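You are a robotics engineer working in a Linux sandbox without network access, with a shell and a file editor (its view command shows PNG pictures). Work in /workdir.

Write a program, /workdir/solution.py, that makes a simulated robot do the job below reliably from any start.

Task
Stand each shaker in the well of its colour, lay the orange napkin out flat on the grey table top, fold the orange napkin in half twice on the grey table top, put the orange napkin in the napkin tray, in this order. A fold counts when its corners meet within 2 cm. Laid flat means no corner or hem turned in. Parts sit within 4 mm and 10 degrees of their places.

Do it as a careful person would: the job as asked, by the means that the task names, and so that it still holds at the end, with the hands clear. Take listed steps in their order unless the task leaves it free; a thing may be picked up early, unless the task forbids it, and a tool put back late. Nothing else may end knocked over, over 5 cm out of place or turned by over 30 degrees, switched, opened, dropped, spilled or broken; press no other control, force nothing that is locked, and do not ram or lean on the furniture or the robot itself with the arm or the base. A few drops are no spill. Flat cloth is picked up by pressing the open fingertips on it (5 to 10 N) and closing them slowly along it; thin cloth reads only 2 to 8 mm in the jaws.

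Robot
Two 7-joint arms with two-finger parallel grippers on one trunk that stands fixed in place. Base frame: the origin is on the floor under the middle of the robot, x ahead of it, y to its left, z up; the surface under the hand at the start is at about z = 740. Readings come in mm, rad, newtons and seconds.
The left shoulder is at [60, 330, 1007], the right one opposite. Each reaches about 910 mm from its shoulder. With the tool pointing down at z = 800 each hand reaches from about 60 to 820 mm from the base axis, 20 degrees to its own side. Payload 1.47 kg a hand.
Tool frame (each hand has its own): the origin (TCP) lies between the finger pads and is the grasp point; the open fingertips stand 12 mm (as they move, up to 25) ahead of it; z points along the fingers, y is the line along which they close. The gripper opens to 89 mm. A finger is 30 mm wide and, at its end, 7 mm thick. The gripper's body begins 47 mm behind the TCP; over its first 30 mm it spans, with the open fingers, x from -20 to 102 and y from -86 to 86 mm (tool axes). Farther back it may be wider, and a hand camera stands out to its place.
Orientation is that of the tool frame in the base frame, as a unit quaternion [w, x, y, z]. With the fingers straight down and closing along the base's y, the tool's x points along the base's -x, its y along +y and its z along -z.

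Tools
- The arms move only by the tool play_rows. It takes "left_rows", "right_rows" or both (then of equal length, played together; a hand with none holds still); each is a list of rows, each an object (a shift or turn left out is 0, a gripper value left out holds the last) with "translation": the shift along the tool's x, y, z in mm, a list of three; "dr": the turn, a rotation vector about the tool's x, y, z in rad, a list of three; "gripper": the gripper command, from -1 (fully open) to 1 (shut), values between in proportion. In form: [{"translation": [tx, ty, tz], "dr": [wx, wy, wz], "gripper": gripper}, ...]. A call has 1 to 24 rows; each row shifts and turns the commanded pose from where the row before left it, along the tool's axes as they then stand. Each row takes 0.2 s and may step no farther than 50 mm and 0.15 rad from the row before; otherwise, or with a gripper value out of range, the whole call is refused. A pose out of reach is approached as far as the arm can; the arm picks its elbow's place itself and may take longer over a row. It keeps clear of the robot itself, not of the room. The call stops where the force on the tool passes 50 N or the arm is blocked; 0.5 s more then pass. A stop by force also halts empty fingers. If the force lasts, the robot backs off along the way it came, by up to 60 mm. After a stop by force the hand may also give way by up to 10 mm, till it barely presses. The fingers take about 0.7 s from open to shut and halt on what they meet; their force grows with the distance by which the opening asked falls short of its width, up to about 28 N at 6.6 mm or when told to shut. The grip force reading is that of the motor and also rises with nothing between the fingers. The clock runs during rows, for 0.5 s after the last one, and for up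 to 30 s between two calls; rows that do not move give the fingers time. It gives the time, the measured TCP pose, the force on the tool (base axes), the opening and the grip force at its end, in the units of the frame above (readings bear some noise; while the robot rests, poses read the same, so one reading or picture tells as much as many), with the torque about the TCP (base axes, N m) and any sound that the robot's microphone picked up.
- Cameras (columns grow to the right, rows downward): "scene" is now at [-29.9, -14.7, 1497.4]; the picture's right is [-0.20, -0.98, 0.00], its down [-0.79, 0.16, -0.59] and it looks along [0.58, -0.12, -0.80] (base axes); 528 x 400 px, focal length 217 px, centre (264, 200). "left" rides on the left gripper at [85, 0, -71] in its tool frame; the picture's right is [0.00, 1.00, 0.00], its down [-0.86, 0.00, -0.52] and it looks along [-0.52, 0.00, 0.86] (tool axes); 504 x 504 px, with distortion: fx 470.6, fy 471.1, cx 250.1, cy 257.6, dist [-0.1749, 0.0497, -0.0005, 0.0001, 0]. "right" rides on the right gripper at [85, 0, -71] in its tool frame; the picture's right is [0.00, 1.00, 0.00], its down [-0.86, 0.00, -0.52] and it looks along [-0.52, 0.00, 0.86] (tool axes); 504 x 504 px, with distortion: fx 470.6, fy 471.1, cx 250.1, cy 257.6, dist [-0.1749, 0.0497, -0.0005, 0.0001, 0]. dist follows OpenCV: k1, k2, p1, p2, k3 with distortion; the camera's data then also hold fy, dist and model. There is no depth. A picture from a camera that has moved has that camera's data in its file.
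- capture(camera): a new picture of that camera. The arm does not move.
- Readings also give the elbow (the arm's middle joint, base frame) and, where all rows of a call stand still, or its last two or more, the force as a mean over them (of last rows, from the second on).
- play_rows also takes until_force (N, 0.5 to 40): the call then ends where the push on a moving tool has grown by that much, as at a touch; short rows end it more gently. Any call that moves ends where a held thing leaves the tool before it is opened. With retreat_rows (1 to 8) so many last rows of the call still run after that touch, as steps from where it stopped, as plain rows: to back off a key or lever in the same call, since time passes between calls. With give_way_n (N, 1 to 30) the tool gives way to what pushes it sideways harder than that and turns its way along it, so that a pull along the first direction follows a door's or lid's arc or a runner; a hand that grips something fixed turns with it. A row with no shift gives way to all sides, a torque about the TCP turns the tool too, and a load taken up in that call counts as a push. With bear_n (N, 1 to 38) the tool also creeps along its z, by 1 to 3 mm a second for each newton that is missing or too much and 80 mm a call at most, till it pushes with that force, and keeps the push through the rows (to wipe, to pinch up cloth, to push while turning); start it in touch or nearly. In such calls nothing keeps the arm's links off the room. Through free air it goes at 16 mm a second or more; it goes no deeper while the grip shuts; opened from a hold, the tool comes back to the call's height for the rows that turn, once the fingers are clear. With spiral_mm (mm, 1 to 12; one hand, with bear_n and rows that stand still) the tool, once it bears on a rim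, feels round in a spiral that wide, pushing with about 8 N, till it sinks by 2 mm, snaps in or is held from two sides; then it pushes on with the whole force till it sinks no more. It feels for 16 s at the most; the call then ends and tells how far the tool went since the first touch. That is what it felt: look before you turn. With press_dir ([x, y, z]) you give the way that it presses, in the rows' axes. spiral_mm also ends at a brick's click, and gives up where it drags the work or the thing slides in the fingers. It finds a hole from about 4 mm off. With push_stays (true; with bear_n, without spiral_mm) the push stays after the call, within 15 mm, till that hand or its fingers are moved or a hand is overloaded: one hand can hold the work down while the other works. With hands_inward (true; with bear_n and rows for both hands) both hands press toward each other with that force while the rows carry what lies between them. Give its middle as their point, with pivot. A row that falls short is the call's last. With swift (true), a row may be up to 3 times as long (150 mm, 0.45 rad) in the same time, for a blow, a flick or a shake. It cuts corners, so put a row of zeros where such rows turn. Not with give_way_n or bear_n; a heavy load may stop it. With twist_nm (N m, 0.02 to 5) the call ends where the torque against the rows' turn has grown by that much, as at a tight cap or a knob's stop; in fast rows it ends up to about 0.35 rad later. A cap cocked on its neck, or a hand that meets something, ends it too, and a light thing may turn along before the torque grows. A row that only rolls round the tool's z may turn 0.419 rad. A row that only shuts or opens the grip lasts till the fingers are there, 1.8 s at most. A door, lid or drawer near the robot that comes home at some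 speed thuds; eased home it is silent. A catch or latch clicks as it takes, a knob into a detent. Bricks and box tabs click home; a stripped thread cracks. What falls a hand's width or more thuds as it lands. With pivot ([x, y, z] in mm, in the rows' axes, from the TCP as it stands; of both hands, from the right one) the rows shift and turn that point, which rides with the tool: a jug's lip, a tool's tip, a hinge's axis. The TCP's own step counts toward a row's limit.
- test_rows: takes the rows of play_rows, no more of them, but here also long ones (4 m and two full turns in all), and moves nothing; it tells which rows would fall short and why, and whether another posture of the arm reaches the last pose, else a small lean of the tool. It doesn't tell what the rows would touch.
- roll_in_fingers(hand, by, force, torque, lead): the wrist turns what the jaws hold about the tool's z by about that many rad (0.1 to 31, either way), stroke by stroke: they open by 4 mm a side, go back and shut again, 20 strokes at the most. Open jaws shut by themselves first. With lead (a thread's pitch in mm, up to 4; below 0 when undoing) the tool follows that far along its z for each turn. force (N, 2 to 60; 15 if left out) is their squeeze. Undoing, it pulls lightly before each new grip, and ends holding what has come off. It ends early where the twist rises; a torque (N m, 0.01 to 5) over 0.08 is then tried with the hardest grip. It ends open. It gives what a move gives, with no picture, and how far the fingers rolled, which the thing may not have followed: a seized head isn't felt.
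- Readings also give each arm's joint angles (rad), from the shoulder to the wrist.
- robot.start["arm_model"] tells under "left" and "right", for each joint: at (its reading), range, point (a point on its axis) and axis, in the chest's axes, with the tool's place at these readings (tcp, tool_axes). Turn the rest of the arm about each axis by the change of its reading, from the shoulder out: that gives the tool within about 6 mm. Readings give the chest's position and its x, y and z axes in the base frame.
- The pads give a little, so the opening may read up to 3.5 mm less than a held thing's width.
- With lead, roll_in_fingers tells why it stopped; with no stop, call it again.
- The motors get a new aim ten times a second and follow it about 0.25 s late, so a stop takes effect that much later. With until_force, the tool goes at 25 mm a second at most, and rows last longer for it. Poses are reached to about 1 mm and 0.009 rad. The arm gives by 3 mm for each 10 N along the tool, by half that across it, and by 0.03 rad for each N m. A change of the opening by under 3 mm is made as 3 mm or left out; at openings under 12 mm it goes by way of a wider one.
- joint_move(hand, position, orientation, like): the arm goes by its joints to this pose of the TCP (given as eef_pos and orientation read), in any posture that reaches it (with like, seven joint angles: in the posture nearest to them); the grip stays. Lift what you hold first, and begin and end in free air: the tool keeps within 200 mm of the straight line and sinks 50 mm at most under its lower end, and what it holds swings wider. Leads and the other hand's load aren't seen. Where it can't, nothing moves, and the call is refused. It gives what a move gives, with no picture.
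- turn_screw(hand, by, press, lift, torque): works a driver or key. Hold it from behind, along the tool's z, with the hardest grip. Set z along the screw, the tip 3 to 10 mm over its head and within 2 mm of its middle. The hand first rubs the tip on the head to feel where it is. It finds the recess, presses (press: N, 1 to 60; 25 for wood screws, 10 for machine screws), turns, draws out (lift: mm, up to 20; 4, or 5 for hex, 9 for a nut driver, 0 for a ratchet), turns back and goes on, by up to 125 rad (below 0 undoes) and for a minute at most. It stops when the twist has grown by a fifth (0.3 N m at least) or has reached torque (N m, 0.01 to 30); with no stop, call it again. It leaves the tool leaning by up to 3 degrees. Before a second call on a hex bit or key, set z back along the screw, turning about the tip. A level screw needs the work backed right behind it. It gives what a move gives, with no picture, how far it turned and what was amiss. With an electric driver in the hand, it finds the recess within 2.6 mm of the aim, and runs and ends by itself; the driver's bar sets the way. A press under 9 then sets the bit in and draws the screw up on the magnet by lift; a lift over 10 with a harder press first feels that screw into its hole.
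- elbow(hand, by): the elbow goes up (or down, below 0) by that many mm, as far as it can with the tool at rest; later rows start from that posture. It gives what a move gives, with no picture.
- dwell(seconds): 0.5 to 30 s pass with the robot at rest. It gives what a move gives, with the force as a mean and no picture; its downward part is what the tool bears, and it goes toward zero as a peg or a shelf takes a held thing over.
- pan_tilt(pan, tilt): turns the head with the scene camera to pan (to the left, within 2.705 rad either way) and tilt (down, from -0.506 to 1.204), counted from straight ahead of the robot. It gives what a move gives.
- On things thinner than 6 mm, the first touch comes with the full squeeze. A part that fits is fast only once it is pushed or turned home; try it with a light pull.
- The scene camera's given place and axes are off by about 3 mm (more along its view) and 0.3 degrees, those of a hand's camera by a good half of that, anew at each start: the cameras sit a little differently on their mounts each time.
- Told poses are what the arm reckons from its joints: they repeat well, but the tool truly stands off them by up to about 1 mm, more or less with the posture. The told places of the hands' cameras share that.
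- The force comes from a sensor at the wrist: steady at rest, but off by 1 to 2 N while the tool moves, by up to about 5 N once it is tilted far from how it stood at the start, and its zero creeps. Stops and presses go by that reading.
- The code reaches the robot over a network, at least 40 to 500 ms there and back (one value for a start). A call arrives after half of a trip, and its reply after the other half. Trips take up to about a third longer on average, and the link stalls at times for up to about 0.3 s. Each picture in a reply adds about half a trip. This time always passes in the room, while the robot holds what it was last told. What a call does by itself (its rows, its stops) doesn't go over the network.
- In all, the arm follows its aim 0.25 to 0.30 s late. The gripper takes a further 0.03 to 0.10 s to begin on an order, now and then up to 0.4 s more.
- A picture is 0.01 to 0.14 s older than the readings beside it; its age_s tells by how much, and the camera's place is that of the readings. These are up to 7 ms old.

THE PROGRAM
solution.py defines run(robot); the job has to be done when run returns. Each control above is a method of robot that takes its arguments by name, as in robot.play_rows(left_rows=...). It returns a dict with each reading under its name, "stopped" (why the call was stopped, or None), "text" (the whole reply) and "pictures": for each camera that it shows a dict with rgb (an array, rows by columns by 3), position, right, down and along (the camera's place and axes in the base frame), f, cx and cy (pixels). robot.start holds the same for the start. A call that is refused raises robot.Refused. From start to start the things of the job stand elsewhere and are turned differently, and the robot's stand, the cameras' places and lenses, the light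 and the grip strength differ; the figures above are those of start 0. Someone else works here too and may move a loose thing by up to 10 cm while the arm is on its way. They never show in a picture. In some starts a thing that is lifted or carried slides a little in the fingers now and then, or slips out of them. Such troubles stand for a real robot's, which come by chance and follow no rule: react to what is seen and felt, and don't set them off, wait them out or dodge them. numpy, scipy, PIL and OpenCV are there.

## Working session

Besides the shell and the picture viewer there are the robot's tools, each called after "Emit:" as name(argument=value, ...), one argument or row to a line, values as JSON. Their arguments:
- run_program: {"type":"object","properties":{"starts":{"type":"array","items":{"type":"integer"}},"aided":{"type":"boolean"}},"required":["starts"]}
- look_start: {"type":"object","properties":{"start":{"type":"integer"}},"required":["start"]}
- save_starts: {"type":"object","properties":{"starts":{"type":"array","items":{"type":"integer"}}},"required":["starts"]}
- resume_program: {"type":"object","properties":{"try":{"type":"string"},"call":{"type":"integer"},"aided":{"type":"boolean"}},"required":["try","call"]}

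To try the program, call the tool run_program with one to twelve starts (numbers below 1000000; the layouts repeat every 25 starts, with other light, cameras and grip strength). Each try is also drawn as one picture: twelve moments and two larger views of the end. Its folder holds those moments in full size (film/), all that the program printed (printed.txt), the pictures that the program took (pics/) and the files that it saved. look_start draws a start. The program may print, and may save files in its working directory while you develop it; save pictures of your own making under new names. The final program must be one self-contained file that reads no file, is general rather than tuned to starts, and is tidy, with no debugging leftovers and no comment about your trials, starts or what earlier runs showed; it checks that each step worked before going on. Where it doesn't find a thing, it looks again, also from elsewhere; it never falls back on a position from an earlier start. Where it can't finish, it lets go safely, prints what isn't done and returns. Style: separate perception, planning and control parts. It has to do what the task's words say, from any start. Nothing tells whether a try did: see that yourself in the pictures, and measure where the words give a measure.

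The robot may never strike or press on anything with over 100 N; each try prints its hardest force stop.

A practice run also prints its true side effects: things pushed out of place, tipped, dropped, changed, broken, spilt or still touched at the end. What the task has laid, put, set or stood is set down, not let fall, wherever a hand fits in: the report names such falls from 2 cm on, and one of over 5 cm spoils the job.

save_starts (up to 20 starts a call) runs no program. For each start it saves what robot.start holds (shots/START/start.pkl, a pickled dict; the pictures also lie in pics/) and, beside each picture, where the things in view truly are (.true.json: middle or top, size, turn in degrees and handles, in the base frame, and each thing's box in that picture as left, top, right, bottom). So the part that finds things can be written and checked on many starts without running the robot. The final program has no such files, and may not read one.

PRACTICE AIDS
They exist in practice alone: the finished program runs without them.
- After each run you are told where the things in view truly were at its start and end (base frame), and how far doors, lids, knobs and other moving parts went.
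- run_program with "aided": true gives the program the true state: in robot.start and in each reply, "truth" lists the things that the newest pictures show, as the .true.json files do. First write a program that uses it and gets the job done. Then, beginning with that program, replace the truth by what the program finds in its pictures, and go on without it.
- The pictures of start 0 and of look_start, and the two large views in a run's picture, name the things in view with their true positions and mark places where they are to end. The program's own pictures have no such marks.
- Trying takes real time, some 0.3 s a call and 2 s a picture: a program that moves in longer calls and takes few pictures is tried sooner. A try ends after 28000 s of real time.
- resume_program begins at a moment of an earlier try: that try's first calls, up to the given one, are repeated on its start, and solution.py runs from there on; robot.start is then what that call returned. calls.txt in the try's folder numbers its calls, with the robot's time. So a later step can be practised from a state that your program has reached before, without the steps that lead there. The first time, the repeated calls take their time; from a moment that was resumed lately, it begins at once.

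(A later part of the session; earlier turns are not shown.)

```bash
cd /workdir && cat src/h_cloth.py
```

```text
# ---- napkin ------------------------------------------------------------------------------------------

ROUNDS = 16


def look_down(arms, xy, height=500.0, yaw=0.0):
    """A picture from above this place, by the hand on its side."""
    hand = "left" if xy[1] > 0 else "right"
    place = at_height(xy - 0.1 * height * heading(yaw), TABLE_Z + height)
    arms.travel({hand: camera_pose(place, yaw), other_hand(hand): REST[other_hand(hand)]}, FULL_GAP)
    return arms.look(hand)


def locate_tray(arms, world):
    if tray := find_tray([look_down(arms, world.tray.centre)], world.table):
        world.tray = tray
    else:
        survey(arms, world)


def view_napkin(arms, world, yaw=0.0):
    """A top view of the whole napkin; where it isn't in view, it is looked for again."""
    for height in (500.0, 530.0, 560.0, 560.0):
        z = TABLE_Z + world.floor(world.napkin) + 1.5 + 2.5 * world.folds
        try:
            napkin = Napkin(look_down(arms, world.napkin, height, yaw), Grid.around(world.napkin, 290, 1.0), z)
        except Trouble:
            survey(arms, world)
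            continue
        world.napkin = napkin.outline.min(0) / 2 + napkin.outline.max(0) / 2
        if not napkin.cut_off:
            return napkin
    raise Trouble("the napkin is not wholly in view")


def measure_napkin(arms, world):
    """A top view of the napkin, and its quad free of the camera's error."""
    yaws = (-0.9, 0.9)
    centre, views = world.napkin, []
    for yaw in yaws:
        world.napkin = centre
        views.append(view_napkin(arms, world, yaw=yaw))
    if norm(views[0].centre - views[1].centre) > 9.0:
        raise Trouble("the napkin has been moved")
    return views[1], without_camera_error([view.quad for view in views], yaws)


def take_corner(arms, world, napkin, hand, corner, yaw, drawing=False):
    """Pinch one layer at a corner, after a close look at it. Returns how far in from the tip it is held."""
    kind = "top layer" if world.folds else "all layers"
    for _ in range(3):
        arms.hover({hand: edge_pinch(corner.tip, corner.outward, yaw, TIP_PINCHES[kind], 1)})
        close = Napkin(arms.look(hand), Grid.around(corner.tip, 90, 0.7), napkin.z)
        seen = [c for c in close.corners if norm(c.tip - corner.tip) < 45 and c.outward @ corner.outward > 0.7]
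        corner = max(seen, key=lambda c: c.quality - norm(c.tip - corner.tip) / 100, default=corner)
        if np.linalg.norm(close.outline - corner.tip, axis=1).min() > 12.0:
            raise Trouble("the napkin's corner is not where it lay")
        pinch = edge_pinch(corner.tip, corner.outward, closing_yaw(corner.outward, yaw), TIP_PINCHES[kind], 1, drawing)
        if pinch_cost(world, hand, pinch.start, pinch.yaw) == math.inf:
            raise Trouble("the napkin's corner cannot be taken where it now lies")
        arms.touch_down({hand: pinch}, world.floor(pinch.start))
        arms.rub({hand: pinch}, 8.0)
        if arms.holds_cloth(hand, 1.3):
            arms.lift(8.0, hand)
            return TIP_PINCHES[kind][1]
        arms.rub({hand: pinch.reverse()}, 4.0)
        kind = "deeper"
    raise Trouble(f"the {hand} hand gets no hold on the napkin's corner")


def hem_poses(middle, yaw, span, height, yaws):
    """Both hands' poses at the ends of a held hem that lies square to this yaw."""
    return {hand: reaching_pose(hand, middle + SIDES[hand] * span / 2 * left_of(heading(yaw)), height, tool_frame(yaws[hand]))
            for hand in HANDS}


def pull_taut(arms, middle, yaw, span, yaws):
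    """Part the hands by steps till the hem between them is taut. Returns the span at which it is just straight."""
    def tension():
        arms.move({hand: [Step(*pose), Step(rows=3)] for hand, pose in hem_poses(middle, yaw, span, 330.0, yaws).items()})
        return (arms.force("right") - arms.force("left"))[:2] @ left_of(heading(yaw)) / 2

    slack = tension()
    while span < NAPKIN_SIDE - 10 and all(map(arms.holds_cloth, HANDS)):
        span += 10.0
        pull = tension() - slack
        if pull > 1.2:
            return span - 2.0 - 1.5 * pull
    return span


def hang_and_lay(arms, world, napkin, plan):
    """Take two corners, let the napkin hang from them and draw it down onto the work area."""
    area = world.work_area
    first, second = plan.corners
    arms.make_way(second, plan.corners[first].tip)
    depths = {first: take_corner(arms, world, napkin, first, plan.corners[first], plan.yaws[first])}
    arms.carry_cloth([{first: aside_pose(arms.fingertips(first)[:2], arms.pose(first)[1], corner_point(plan.corners[second]))}], 25.0)
    depths[second] = take_corner(arms, world, napkin, second, plan.corners[second], plan.yaws[second], drawing=True)
    tips = {hand: arms.fingertips(hand)[:2] for hand in HANDS}
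    away, aside = unit(tips[first] - tips[second]), arms.pose(first)[1]

    span = np.clip(norm(tips[first] - tips[second]), 180.0, 200.0)
    apart = np.clip(span - norm(tips[first] - tips[second]), 0.0, 40.0)
    start, start_yaw = (tips[first] + tips[second]) / 2, azimuth(tips["left"] - tips["right"]) - math.pi / 2
    hang = area.point(-plan.lead * 40.0)
    way = [{first: fingertip_pose(tips[first] + 0.75 * apart * away, 40.0, aside),
            second: fingertip_pose(tips[second] - 0.25 * apart * away, 40.0, arms.pose(second)[1])}]
    for share, height in ((0.33, 170.0), (0.66, 280.0), (1.0, 330.0)):
        yaws = {hand: plan.yaws[hand] + share * (plan.laid_yaws[hand] - plan.yaws[hand]) for hand in HANDS}
        way.append(hem_poses(start + share * (hang - start), start_yaw + share * wrap(area.yaw - start_yaw), span, height, yaws))
    arms.carry_cloth(way, 30.0)
    span = pull_taut(arms, hang, area.yaw, span, plan.laid_yaws)

    length = 0.5 * span + 115.0
    way = [hem_poses(area.point(plan.lead * (length - 122.0 - before)), area.yaw, span, max(height, 4.0), plan.laid_yaws)
           for before, height in laying_way(length, 65.0)]
    arms.carry_cloth(way[:1], 25.0)
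    arms.carry_cloth(way[1:], 20.0)
    for hand in HANDS:
        arms.feel_down(hand, TABLE_Z + 15.0, 3.0)
    gap = max(depths.values()) + 8.0
    arms.rub({hand: Stroke(np.zeros(2), (gap / 2 + 2.0) * laid_outward(area, hand, plan.lead), plan.laid_yaws[hand], (0.0, gap))
              for hand in HANDS}, 6.0)
    arms.lift(30.0, *HANDS)
    world.napkin = area.centre


def smooth_corner(arms, world, napkin, k):
    """Stroke a corner of the nearly flat napkin outward."""
    corner, outward = napkin.quad.corners[k], napkin.quad.diagonal(k)
    cost, hand, yaw = best_pinch(world, corner - SMOOTH_DEPTH / 2 * outward, outward)
    if cost == math.inf:
        raise Trouble("a corner of the napkin is out of reach")
    stroke = {hand: smoothing_stroke(corner, outward, yaw)}
    arms.make_way(other_hand(hand), corner)
    arms.hover(stroke)
    if not napkin.is_unmoved(arms.look(hand)):
        raise Trouble("the napkin has been moved")
    arms.touch_down(stroke)
    arms.rub(stroke, 6.0)
    arms.lift(25.0, hand)


def trail_out(arms, world, hand):
    """Lay the napkin that hangs from one hand across the work area, so that it trails behind the hand."""
    area = world.work_area
    ahead = unit(area.point(-0.6, SIDES[hand]) - area.centre)
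    frame = tool_frame(closing_yaw(ahead, arms.yaw(hand)))
    way = [reaching_pose(hand, area.centre + (160.0 - before) * ahead, max(height, 5.0), frame)
           for before, height in laying_way(330.0, 20.0)]
    arms.move({hand: [Step(*reaching_pose(hand, arms.fingertips(hand)[:2], 330.0, arms.pose(hand)[1]))]}, pace=30.0)
    arms.move({hand: [Step(*pose) for pose in way]}, pace=24.0)
    world.napkin = area.centre


def draw_out(arms, world, napkin):
    """Lift the napkin by one tip and trail it across the work area, which bares other corners."""
    plan = plan_draw(world, napkin)
    if plan is None:
        raise Trouble("the napkin lies where no hand can take it")
    hand, tip, yaw = plan
    arms.make_way(other_hand(hand), min(tip.tip, world.work_area.point(0.0, -SIDES[hand] * 150.0), key=lambda xy: SIDES[hand] * xy[1]))
    take_corner(arms, world, napkin, hand, tip, yaw)
    world.folds = world.hangs = 0
    trail_out(arms, world, hand)
    let_go(arms, world)


def let_go(arms, world):
    """Lay down whatever the hands still hold, and open them."""
    empty = [hand for hand in HANDS if not arms.holds_cloth(hand)]
    holding = [hand for hand in HANDS if hand not in empty]
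    if empty:
        arms.set_gap(48.0, *empty)
        arms.lift(40.0, *empty)
    if len(holding) == 1 and arms.fingertips(holding[0])[2] > TABLE_Z + 35.0:
        arms.make_way(empty[0], world.work_area.point(0.0, SIDES[empty[0]] * 150.0))
        trail_out(arms, world, holding[0])
    if holding:
        arms.move({hand: [Step(arms.position(hand) - max(arms.fingertips(hand)[2] - TABLE_Z - 10.0, 0.0) * UP)] for hand in holding}, pace=20.0)
        arms.set_gap(48.0, *holding)
        arms.lift(40.0, *holding)


def flatten(arms, world, napkin):
    """One step toward a flat napkin: smooth it, hang it from two corners or, where that gets nowhere, draw it out."""
    if world.smoothings < 3 and (corners := untidy_corners(napkin)):
        world.smoothings += 1
        for k in corners:
            smooth_corner(arms, world, napkin, k)
        return
    world.smoothings = 0
    if world.hangs < (4 if napkin.spread > 0.7 else 2) and (plan := plan_spread(world, napkin)):
        world.hangs += 1
        hang_and_lay(arms, world, napkin, plan)
    else:
        world.hangs = 0
        draw_out(arms, world, napkin)


def make_fold(arms, world, napkin, fold):
    """Make the first fold."""
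    middle = np.mean([pinch.start for pinch in fold.pinches.values()], axis=0)
    arms.hover(fold.pinches)
    if not napkin.is_unmoved(arms.look("left")):
        raise Trouble("the napkin has been moved")
    arms.touch_down(fold.pinches)
    arms.rub(fold.pinches, 8.0)
    if not all(map(arms.holds_cloth, HANDS)):
        arms.rub({hand: pinch.reverse() for hand, pinch in fold.pinches.items()}, 4.0)
        raise Trouble("the fingers get no hold on the line of the fold")

    ahead = heading(azimuth(fold.lead) + fold.turn)

    def poses(point, height, turn, lean=0.0):
        spin = turn_matrix(turn * UP)[:2, :2]
        return {hand: reaching_pose(hand, point + spin @ (pinch.start - middle), height, leaned(tool_frame(pinch.yaw + turn), ahead, lean))
                for hand, pinch in fold.pinches.items()}

    way = [poses(fold.end - before * ahead, max(height, 8.0), fold.turn, fold.lean * np.interp(height, (0, 25, 55), (1, 0.67, 0)))
           for before, height in laying_way(FOLD_HANG, 50.0)]
    arms.carry_cloth([poses(middle, FOLD_HANG + 15.0, 0.0), way[0]], 20.0)
    arms.carry_cloth(way[1:], 16.0)
    leaving = [poses(fold.end + beyond * ahead, height, fold.turn, fold.lean) for beyond, height in ((28.0, 22.0), (36.0, 60.0))]
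    arms.move({hand: [Step(gap=18.0), Step(rows=2), *(Step(*waypoint[hand]) for waypoint in leaving)] for hand in HANDS}, pace=10.0)
    world.napkin, world.closed, world.folds, world.hangs = fold.end - 50.0 * ahead, ahead, 1, 0


def sweep_up(arms, world, napkin, hand, pinch, thickness):
    """Take all layers at an edge of the folded napkin; in the jaws they must read this thick."""
    arms.make_way(other_hand(hand), napkin.centre)
    arms.hover({hand: pinch})
    if not napkin.is_unmoved(arms.look(hand)):
        raise Trouble("the napkin has been moved")
    arms.touch_down({hand: pinch}, world.floor(pinch.start))
    arms.rub({hand: pinch}, 9.0)
    world.misses = 0 if arms.holds_cloth(hand, thickness) else world.misses + 1
    if world.misses:
        arms.rub({hand: pinch.reverse()}, 4.0)
        raise Trouble("the fingers do not hold all layers of the napkin")


def flip_over(arms, world, napkin, flip):
    """Make the second fold; before the end is laid down, a look shows where the other end now lies."""
    hand = flip.hand
    sweep_up(arms, world, napkin, hand, flip.pinch, 3.5)
    arms.carry_cloth([{hand: flip.pose(*point)} for point in FLIP_RISE], 14.0)
    arms.move({hand: [Step()]})
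    shift = flip.correction(corner_shift(arms.look(hand), flip.strip, [2, 3], napkin.z))
    arms.carry_cloth([{hand: (position + shift, frame)} for position, frame in (flip.pose(*point) for point in FLIP_FALL)], 14.0)
    arms.move({hand: [Step(position + shift, frame, gap, rows=2) for position, frame, gap in flip.leaving()]}, pace=10.0)
    world.napkin, world.closed, world.folds = flip.strip.centre + NAPKIN_SIDE / 4 * flip.ahead, unit(world.closed - flip.ahead), 2


def put_in_tray(arms, world, napkin, plan):
    """Slide the folded napkin over the tray's rim by its closed corner; lifted clear, it would fall open."""
    hand, pinch, ways = plan
    sweep_up(arms, world, napkin, hand, pinch, 1.3)
    for way in ways:
        arms.carry_cloth([{hand: pose} for pose in way], 16.0)
    arms.move({hand: [Step(gap=24.0), Step(rows=2)]})
    arms.lift(60.0, hand)
    world.napkin = world.tray.centre


def napkin_round(arms, world):
    """Look, and do what is due next for the napkin. Returns whether it lies folded in the tray."""
    if world.folds:
        locate_tray(arms, world)
    napkin = view_napkin(arms, world)
    if not is_neat(napkin, world.folds):
        if world.folds and not is_neat(napkin, 0):
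            draw_out(arms, world, napkin)
        else:
            world.folds = 0
            flatten(arms, world, napkin)
    elif world.folds < 2:
        napkin, quad = measure_napkin(arms, world)
        plan, make = ((plan_first_fold, make_fold), (plan_second_fold, flip_over))[world.folds]
        if fold := plan(world, quad):
            make(arms, world, napkin, fold)
        else:
            draw_out(arms, world, napkin)
    elif is_in_tray(world, napkin):
        return True
    elif plan := plan_tray_move(world, napkin):
        put_in_tray(arms, world, napkin, plan)
    else:
        draw_out(arms, world, napkin)
    return False


def do_napkin(arms, world):
    world.work_area = plan_work_area(world)
    for _ in range(ROUNDS):
        try:
            if napkin_round(arms, world):
                return
        except Trouble as trouble:
            print(f"Trying again: {trouble}")
            let_go(arms, world)
    raise Trouble("the napkin does not get folded and into the tray")
```

```bash
cd /workdir && cat src/e_clothplan.py
```

```text
# ---- napkin ------------------------------------------------------------------------------------------

TIP_PINCHES = {"all layers": (-6.0, 40.0), "deeper": (-6.0, 48.0), "top layer": (10.0, 56.0)}   # both fingers' way in from the tip
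SMOOTH_DEPTH = 66.0                 # a corner is smoothed outward from this far in
FOLD_INSET = 17.0                   # a pinch on the first fold's line lies this far from the hem
FOLD_GAP = 40.0
FOLD_HANG = 122.0                   # the length by which the halves hang under the fingertips
SWEEP_LEAD = 6.0                    # the outer finger of a sweep starts this far beyond the cloth
HEM_DEPTH = 46.0                    # and the inner one stands this far inside
CORNER_DEPTHS = (27.0, 31.0, 35.0, 40.0)    # in turn; the deeper a pinch on the closed corner, the more it draws the top layer
LAYER = 0.85                        # the cloth's thickness under a fingertip
FLIP_RISE = ((-0.88, 0.42, 0.0), (-0.5, 0.8, 0.0), (0.05, 0.95, 0.0), (0.6, 0.62, -0.25))
FLIP_FALL = ((0.92, 0.35, 0.25), (1.11, 0.0, 0.5))   # place and height in radii about the fold's line, and the lean
TRAY_WAY = ((255, 20), (235, 42), (110, 45), (50, 32), (10, 16), (0, 12))   # distance before the end, fingertips' height


def is_neat(napkin, folds):
    """Whether the napkin lies as the smooth rectangle that so many folds give."""
    lengths, gaps = np.sort(napkin.quad.lengths), napkin.corner_gaps()
    if folds == 0:
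        return lengths[0] > 0.96 * NAPKIN_SIDE and gaps.max() < 7.0 and napkin.raggedness() < 8.0
    wanted = NAPKIN_SIDE * np.array([0.5, 0.5, 1 / folds, 1 / folds])
    return (np.abs(lengths - wanted).max() < 11.0 and gaps.max() < 14.0 and napkin.raggedness() < 12.0
            and napkin.rumpling() < (600.0, 3500.0)[folds - 1])


def untidy_corners(napkin):
    """The corners of a nearly flat napkin at which a stroke may help."""
    quad, gaps = napkin.quad, napkin.corner_gaps()
    if quad.lengths.min() < 0.9 * NAPKIN_SIDE or napkin.spread < 0.9 or gaps.max() > 32.0:
        return []
    short = quad.lengths < 0.965 * NAPKIN_SIDE
    dents = [np.abs(napkin.depths()[np.linalg.norm(napkin.outline - corner, axis=1) < 80.0]).max() for corner in quad.corners]
    return list(np.flatnonzero((gaps > 5.0) | (np.array(dents) > 6.5) | short | np.roll(short, 1)))


def is_in_tray(world, napkin):
    return world.tray.distance(napkin.outline).max() < -TRAY_WALL


def laying_way(length, drag):
    """The fingertips' way, as (distance before the end, height), that lays hanging cloth down with its hem trailing.

    The hem meets the table at a shallow angle and is dragged on, so that it cannot tuck under.
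    """
    run = np.array([0.0, 0.33, 0.6, 0.79, 0.93, 1.0]) * length + np.array([0.0, 0.65, 0.85, 0.93, 1.0, 1.0]) * drag
    heights = np.array([1.0, 0.87, 0.65, 0.43, 0.2, 0.0]) * length
    return [(run[-1] + 38.0, length + 15.0), *zip(run[-1] - run, heights)]


@dataclass
class Stroke:
    """Pressed on the cloth, the fingers' middle slides from start to end while their opening changes."""
    start: np.ndarray
    end: np.ndarray
    yaw: float
    gaps: tuple
    lean: tuple = (0.0, 0.0)    # of the tool's back end, as a vector of the plan

    @property
    def frame(self):
        return leaned(tool_frame(self.yaw), self.lean, norm(self.lean))

    def reverse(self):
        return replace(self, start=self.end, end=self.start, gaps=self.gaps[::-1])


def edge_pinch(edge, outward, yaw, depths, layers, drawing=False):
    """A pinch between two depths inside an edge; the outer finger comes to the inner, or both move if it is drawing.

    An outer finger that starts beyond the edge runs on the table and pushes all layers before it.
    """
    gap, middle = depths[1] - depths[0], edge - np.mean(depths) * outward
    lean = (layers * LAYER / gap if depths[0] < 0 else 0.0) * outward
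    return Stroke(middle, middle if drawing else edge - depths[1] * outward, yaw, (gap, 0.0), lean)


def smoothing_stroke(corner, outward, yaw):
    """The inner finger holds the cloth down while the outer one strokes it to the corner."""
    inner, gaps = corner - SMOOTH_DEPTH * outward, (16.0, SMOOTH_DEPTH + 4.0)
    return Stroke(inner + gaps[0] / 2 * outward, inner + gaps[1] / 2 * outward, yaw, gaps, -0.005 * outward)


def reaching_pose(hand, xy, height, frame):
    """A fingertip pose, leaned toward the shoulder as far as the arm's reach asks for."""
    for lean in np.arange(0.0, 0.7, 0.04):
        pose = fingertip_pose(xy, height, leaned(frame, SHOULDERS[hand][:2] - xy, lean))
        if reach_margin(hand, *pose) > 18.0:
            break
    return pose


def pinch_cost(world, hand, point, yaw):
    position, frame = fingertip_pose(point, world.floor(point), tool_frame(yaw))
    room = max(SURVEY_GRID.read(world.bare, point), -world.tray.distance(point))
    if abs(wrap(yaw - outward_yaw(hand, point))) > 2.6 or room < 6.0:
        return math.inf
    return pose_cost(world, hand, position, frame, 46.0, (), 100.0) + max(0.0, 24.0 - room) / 2.0


def best_pinch(world, point, direction):
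    """The hand and the yaw for a pinch here that closes along this direction: (cost, hand, yaw)."""
    yaws = {hand: closing_yaw(direction, outward_yaw(hand, point)) for hand in HANDS}
    return min((pinch_cost(world, hand, point, yaw) - SIDES[hand] * point[1] / 200.0, hand, yaw)
               for hand, yaw in yaws.items())


def room_for(world, centres, yaw, low, high):
    """How far a rectangle (from low to high in its own axes) lies inside the bare table, for each centre."""
    patch = Grid(low, high, (high[1] - low[1]) / 14).xy.reshape(-1, 2)
    offsets = patch @ np.array([heading(yaw), left_of(heading(yaw))])
    return SURVEY_GRID.read(world.bare, np.asarray(centres)[..., None, :] + offsets).min(-1)


def plan_work_area(world):
    """The bare place within easy reach of both hands on which the napkin is spread."""
    centres = Grid((330, -300), (600, 300), 8.0).xy.reshape(-1, 2)
    half = NAPKIN_SIDE / 2
    options = []
    for yaw in np.radians(np.arange(-30, 31, 10)):
        room = room_for(world, centres, yaw, (-half, -half), (half + 45, half))
        costs = np.linalg.norm(centres - (400, 0), axis=1) / 12 + 20 * abs(yaw) - np.minimum(room, 36.0)
        options.append((costs.min(), room[costs.argmin()], yaw, centres[costs.argmin()]))
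    _, room, yaw, centre = min(options, key=lambda option: option[0])
    if room < -15.0:
        raise Trouble("there is no room on the table to spread the napkin")
    return Slab(centre, float(yaw), (NAPKIN_SIDE, NAPKIN_SIDE), TABLE_Z)


def corner_point(corner):
    return corner.tip - np.mean(TIP_PINCHES["all layers"]) * corner.outward


@dataclass
class Spread:
    """How the hands hang the napkin from two corners; the first hand in corners grips first."""
    corners: dict
    yaws: dict              # of each hand as it pinches
    laid_yaws: dict         # and as it lays the cloth down
    lead: float             # +1: the held hem ends as the far one; -1: as the near one


def laid_outward(area, hand, lead):
    """The direction in which a hand's corner points once the napkin lies in the work area."""
    return unit(area.point(lead, SIDES[hand]) - area.centre)


def aside_pose(point, frame, other):
    """The pose in which a hand that has pinched here leaves room for a pinch at the other point."""
    away, span = unit(point - other), norm(point - other)
    lean = np.interp(span, (150.0, 260.0), (0.55, 0.0))
    return fingertip_pose(point + np.clip(118.0 - span, 0.0, 40.0) * away, 10.0, leaned(frame, away, lean))


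def hands_apart(points, yaws):
    """The room between the first hand, shut and moved aside, and the second, open and upright."""
    first, second = points
    poses = ((aside_pose(points[first], tool_frame(yaws[first]), points[second]), 0.0),
             (fingertip_pose(points[second], 0.0, tool_frame(yaws[second])), 44.0))
    clouds = [position + gripper_points(gap) @ frame.T for (position, frame), gap in poses]
    return float(KDTree(clouds[0]).query(clouds[1])[0].min())


def spread_options(world, corners, lead):
    """The ways in which these hands can take these corners, each with its cost."""
    area = world.work_area
    points = {hand: corner_point(corner) for hand, corner in corners.items()}
    points = dict(sorted(points.items(), key=lambda item: -norm(item[1] - SHOULDERS[item[0]][:2])))
    turn = wrap(area.yaw + math.pi / 2 - azimuth(points["left"] - points["right"]))
    if abs(turn) > 1.95:
        return
    twists = {hand: wrap(azimuth(laid_outward(area, hand, lead)) - azimuth(corners[hand].outward) - turn) for hand in HANDS}
    for flips in product((0.0, math.pi), repeat=2):
        laid = {hand: closing_yaw(laid_outward(area, hand, lead), flip) for hand, flip in zip(HANDS, flips)}
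        yaws = {hand: laid[hand] - turn - twists[hand] for hand in HANDS}
        cost = 1.0 * turn ** 2 + 0.6 * lead + 0.5 * sum(twist ** 2 for twist in twists.values())
        for hand in HANDS:
            swings = (wrap(laid[hand] - outward_yaw(hand, area.centre)), wrap(yaws[hand] - outward_yaw(hand, points[hand])))
            cost += 0.15 * pinch_cost(world, hand, points[hand], yaws[hand]) + 0.15 * wrap(laid[hand]) ** 2
            if abs(swings[0]) > 2.6 or abs(swings[0] - turn - twists[hand] - swings[1]) > math.pi:
                cost = math.inf
        if cost < math.inf:
            room = hands_apart(points, yaws)
            if room > 12.0:
                yield cost + 20.0 / room, Spread({hand: corners[hand] for hand in points}, yaws, laid, lead)


def plan_spread(world, napkin):
    """The best two neighbouring corners to hang the napkin from, or None."""
    corners = [corner for corner in napkin.corners if corner.quality > 0.3]
    best_cost, best = 12.0, None
    for first, second in permutations(corners, 2):
        along = [(corner.along - first.along) % len(napkin.outline) / NAPKIN_SIDE for corner in corners]
        hem = (second.along - first.along) % len(napkin.outline) / NAPKIN_SIDE
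        if not 110.0 < norm(second.tip - first.tip) < NAPKIN_SIDE + 12 or hem > 1.25:
            continue
        doubt = 10.0 * max(0.0, hem - 1.05) + sum(3.0 * c.quality ** 4 for c, at in zip(corners, along) if 0 < at < hem)
        doubt += sum(3.0 * (1 - c.quality) + max(0.0, 45.0 - c.bared) / 12.0 for c in (first, second))
        doubt += world.chance.uniform(0.0, min(world.hangs, 2))
        if napkin.spread > 0.7:
            doubt += napkin.waviness(first, second) / 3.0 + max(0.0, 0.98 - hem) * 20.0
        for lead, taken in ((-1.0, {"left": first, "right": second}), (1.0, {"left": second, "right": first})):
            for cost, spread in spread_options(world, taken, lead):
                if cost + doubt < best_cost:
                    best_cost, best = cost + doubt, spread
    return best


@dataclass
class Fold:
    """The hands pinch the line of a fold, lift it and lay it down ahead of the two trailing halves."""
    pinches: dict
    lead: np.ndarray        # the side of the line on which the lower half lies, before it is lifted
    end: np.ndarray         # where the line's middle is laid down
    turn: float             # by which it turns on the way
    lean: float             # of the tools along their way, at its end


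def plan_first_fold(world, quad):
    """Both hands take the ends of the line across the flat napkin, and lay it down away from the robot; or None."""
    area = world.work_area
    quad = quad.facing(-heading(area.yaw))
    a, b, c, d = quad.corners
    ends = {"left": (a + d) / 2, "right": (b + c) / 2}
    across = unit(ends["left"] - ends["right"])
    points = {hand: end - SIDES[hand] * FOLD_INSET * across for hand, end in ends.items()}
    pinches = {hand: Stroke(point, point, azimuth(SIDES[hand] * across), (FOLD_GAP, 0.0)) for hand, point in points.items()}
    if any(pinch_cost(world, hand, pinch.start, pinch.yaw) == math.inf for hand, pinch in pinches.items()):
        return None
    lead = -left_of(across)
    return Fold(pinches, lead, area.point(55.0), wrap(area.yaw - azimuth(lead)), 0.6)


@dataclass
class Flip:
    """One hand takes one end of the folded strip and turns it over onto the other."""
    hand: str
    pinch: Stroke
    strip: Quad             # its side 0 is the end that is taken

    @property
    def ahead(self):
        return unit(self.strip.sides[1] - self.strip.sides[3])

    @property
    def radius(self):
        return (self.strip.centre - self.pinch.end) @ self.ahead + 4.0

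    def pose(self, place, height, lean):
        return reaching_pose(self.hand, self.strip.centre + place * self.radius * self.ahead, max(height * self.radius, 14.0),
                             leaned(tool_frame(self.pinch.yaw), self.ahead, lean))

    def correction(self, shift):
        """How to move the landing for a seen shift of the other end; sideways, the slanted view is off by a few mm."""
        sideways = shift @ left_of(self.ahead)
        return at_height(shift - np.clip(sideways, -6.0, 6.0) * left_of(self.ahead), 0.0)

    def leaving(self):
        """Poses and openings by which the lower finger stays while the upper lets the hem spring open, and strokes it down."""
        landing, frame = self.pose(*FLIP_FALL[-1])
        upward = frame[:, 1] * np.sign(frame[2, 1])
        way = [(3.0 * k, k, 11.0 * k) for k in range(1, 6)] + [(66.0, 10.0, 55.0), (76.0, 46.0, 55.0)]
        return [(landing + at_height(on * self.ahead, rise) + gap / 2 * upward + (tip_length(0.0) - tip_length(gap)) * frame[:, 2], frame, gap)
                for on, rise, gap in way]


def plan_second_fold(world, quad):
    """The flip that leaves the new crease toward the tray, else the other; or None."""
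    along = unit(quad.sides[np.argmax(quad.lengths)])
    for outward in sorted((along, -along), key=lambda way: way @ (quad.centre - world.tray.centre)):
        strip = quad.facing(outward)
        outward, edge = unit(strip.sides[3] - strip.sides[1]), strip.corners[:2].mean(0)
        for hand in sorted(HANDS, key=lambda hand: -SIDES[hand] * strip.centre[1]):
            pinch = edge_pinch(edge, outward, closing_yaw(outward, outward_yaw(hand, strip.centre)), (-SWEEP_LEAD, HEM_DEPTH), 2)
            if all(pinch_cost(world, hand, point, pinch.yaw) < math.inf for point in (pinch.start, 2 * strip.centre - pinch.start)):
                return Flip(hand, pinch, strip)
    return None


def plan_tray_move(world, napkin):
    """The hand, its pinch on the closed corner, and its ways from there before the tray and over the rim; or None.

    All layers hang together at that corner alone, so it leads, along the tray's diagonal.
    """
    tray, quad = world.tray, napkin.quad
    outward = max(map(quad.diagonal, range(4)), key=lambda way: way @ world.closed)
    reach = ((napkin.outline - quad.centre) @ outward).max()
    ahead = heading(azimuth(outward) + wrap(tray.yaw + math.pi / 4 - azimuth(outward), math.pi / 2))
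    middles, left = [quad.centre], (tray.centre - quad.centre) @ ahead
    if tray.distance(quad.centre) > 0:
        def room(run):
            way = np.vstack([np.linspace(end, tray.centre - run * ahead, 8) for end in (quad.centre, tray.centre - TRAY_WAY[0][0] * ahead)])
            return min(SURVEY_GRID.read(world.bare, way).min(), 100.0) + run / 100
        left = max(np.arange(TRAY_WAY[0][0], max(left, TRAY_WAY[0][0]) + 1, 10.0), key=room)
        middles.append(tray.centre - left * ahead)
    for hand in sorted(HANDS, key=lambda hand: -SIDES[hand] * (quad.centre + tray.centre)[1]):
        yaw = closing_yaw(outward, outward_yaw(hand, tray.centre))
        depth = CORNER_DEPTHS[min(world.misses, len(CORNER_DEPTHS) - 1)]
        pinch = edge_pinch(quad.centre + reach * outward, outward, yaw, (-SWEEP_LEAD, depth), 4)
        if pinch_cost(world, hand, pinch.start, pinch.yaw) < math.inf:
            frame, lead = tool_frame(closing_yaw(ahead, pinch.yaw)), (norm(pinch.end - quad.centre) + 6.0) * ahead
            before_tray = [fingertip_pose(pinch.end, 16.0, tool_frame(pinch.yaw))]
            before_tray += [reaching_pose(hand, middle + lead, 16.0, frame) for middle in middles[1:]]
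            over_rim = [reaching_pose(hand, tray.centre - before * ahead + lead, height, frame)
                        for before, height in TRAY_WAY if before < max(left, 1.0)]
            return hand, pinch, (before_tray, over_rim)
    return None


def plan_draw(world, napkin):
    """A hand, a tip of the napkin by which it can draw it out, and the yaw of its pinch; or None."""
    tips = list(napkin.corners)
    for along in range(0, len(napkin.outline), 30):
        tangent = unit(napkin.outline[(along + 15) % len(napkin.outline)] - napkin.outline[along - 15])
        tips.append(Corner(napkin.outline[along], -left_of(tangent), -1.0, along, 0.0))
    options = []
    for tip in tips:
        cost, hand, yaw = best_pinch(world, corner_point(tip), tip.outward)
        cost = 0.2 * cost - 2.0 * tip.quality - min(tip.bared, 45.0) / 45.0 - norm(tip.tip - napkin.centre) / 150.0
        cost += 2.0 * tip.outward @ world.closed if world.folds else 0.0
        options.append((cost + world.chance.uniform(0.0, 1.0), hand, tip, yaw))
    cost, *draw = min(options, key=lambda option: option[0])
    return draw if cost < math.inf else None
```

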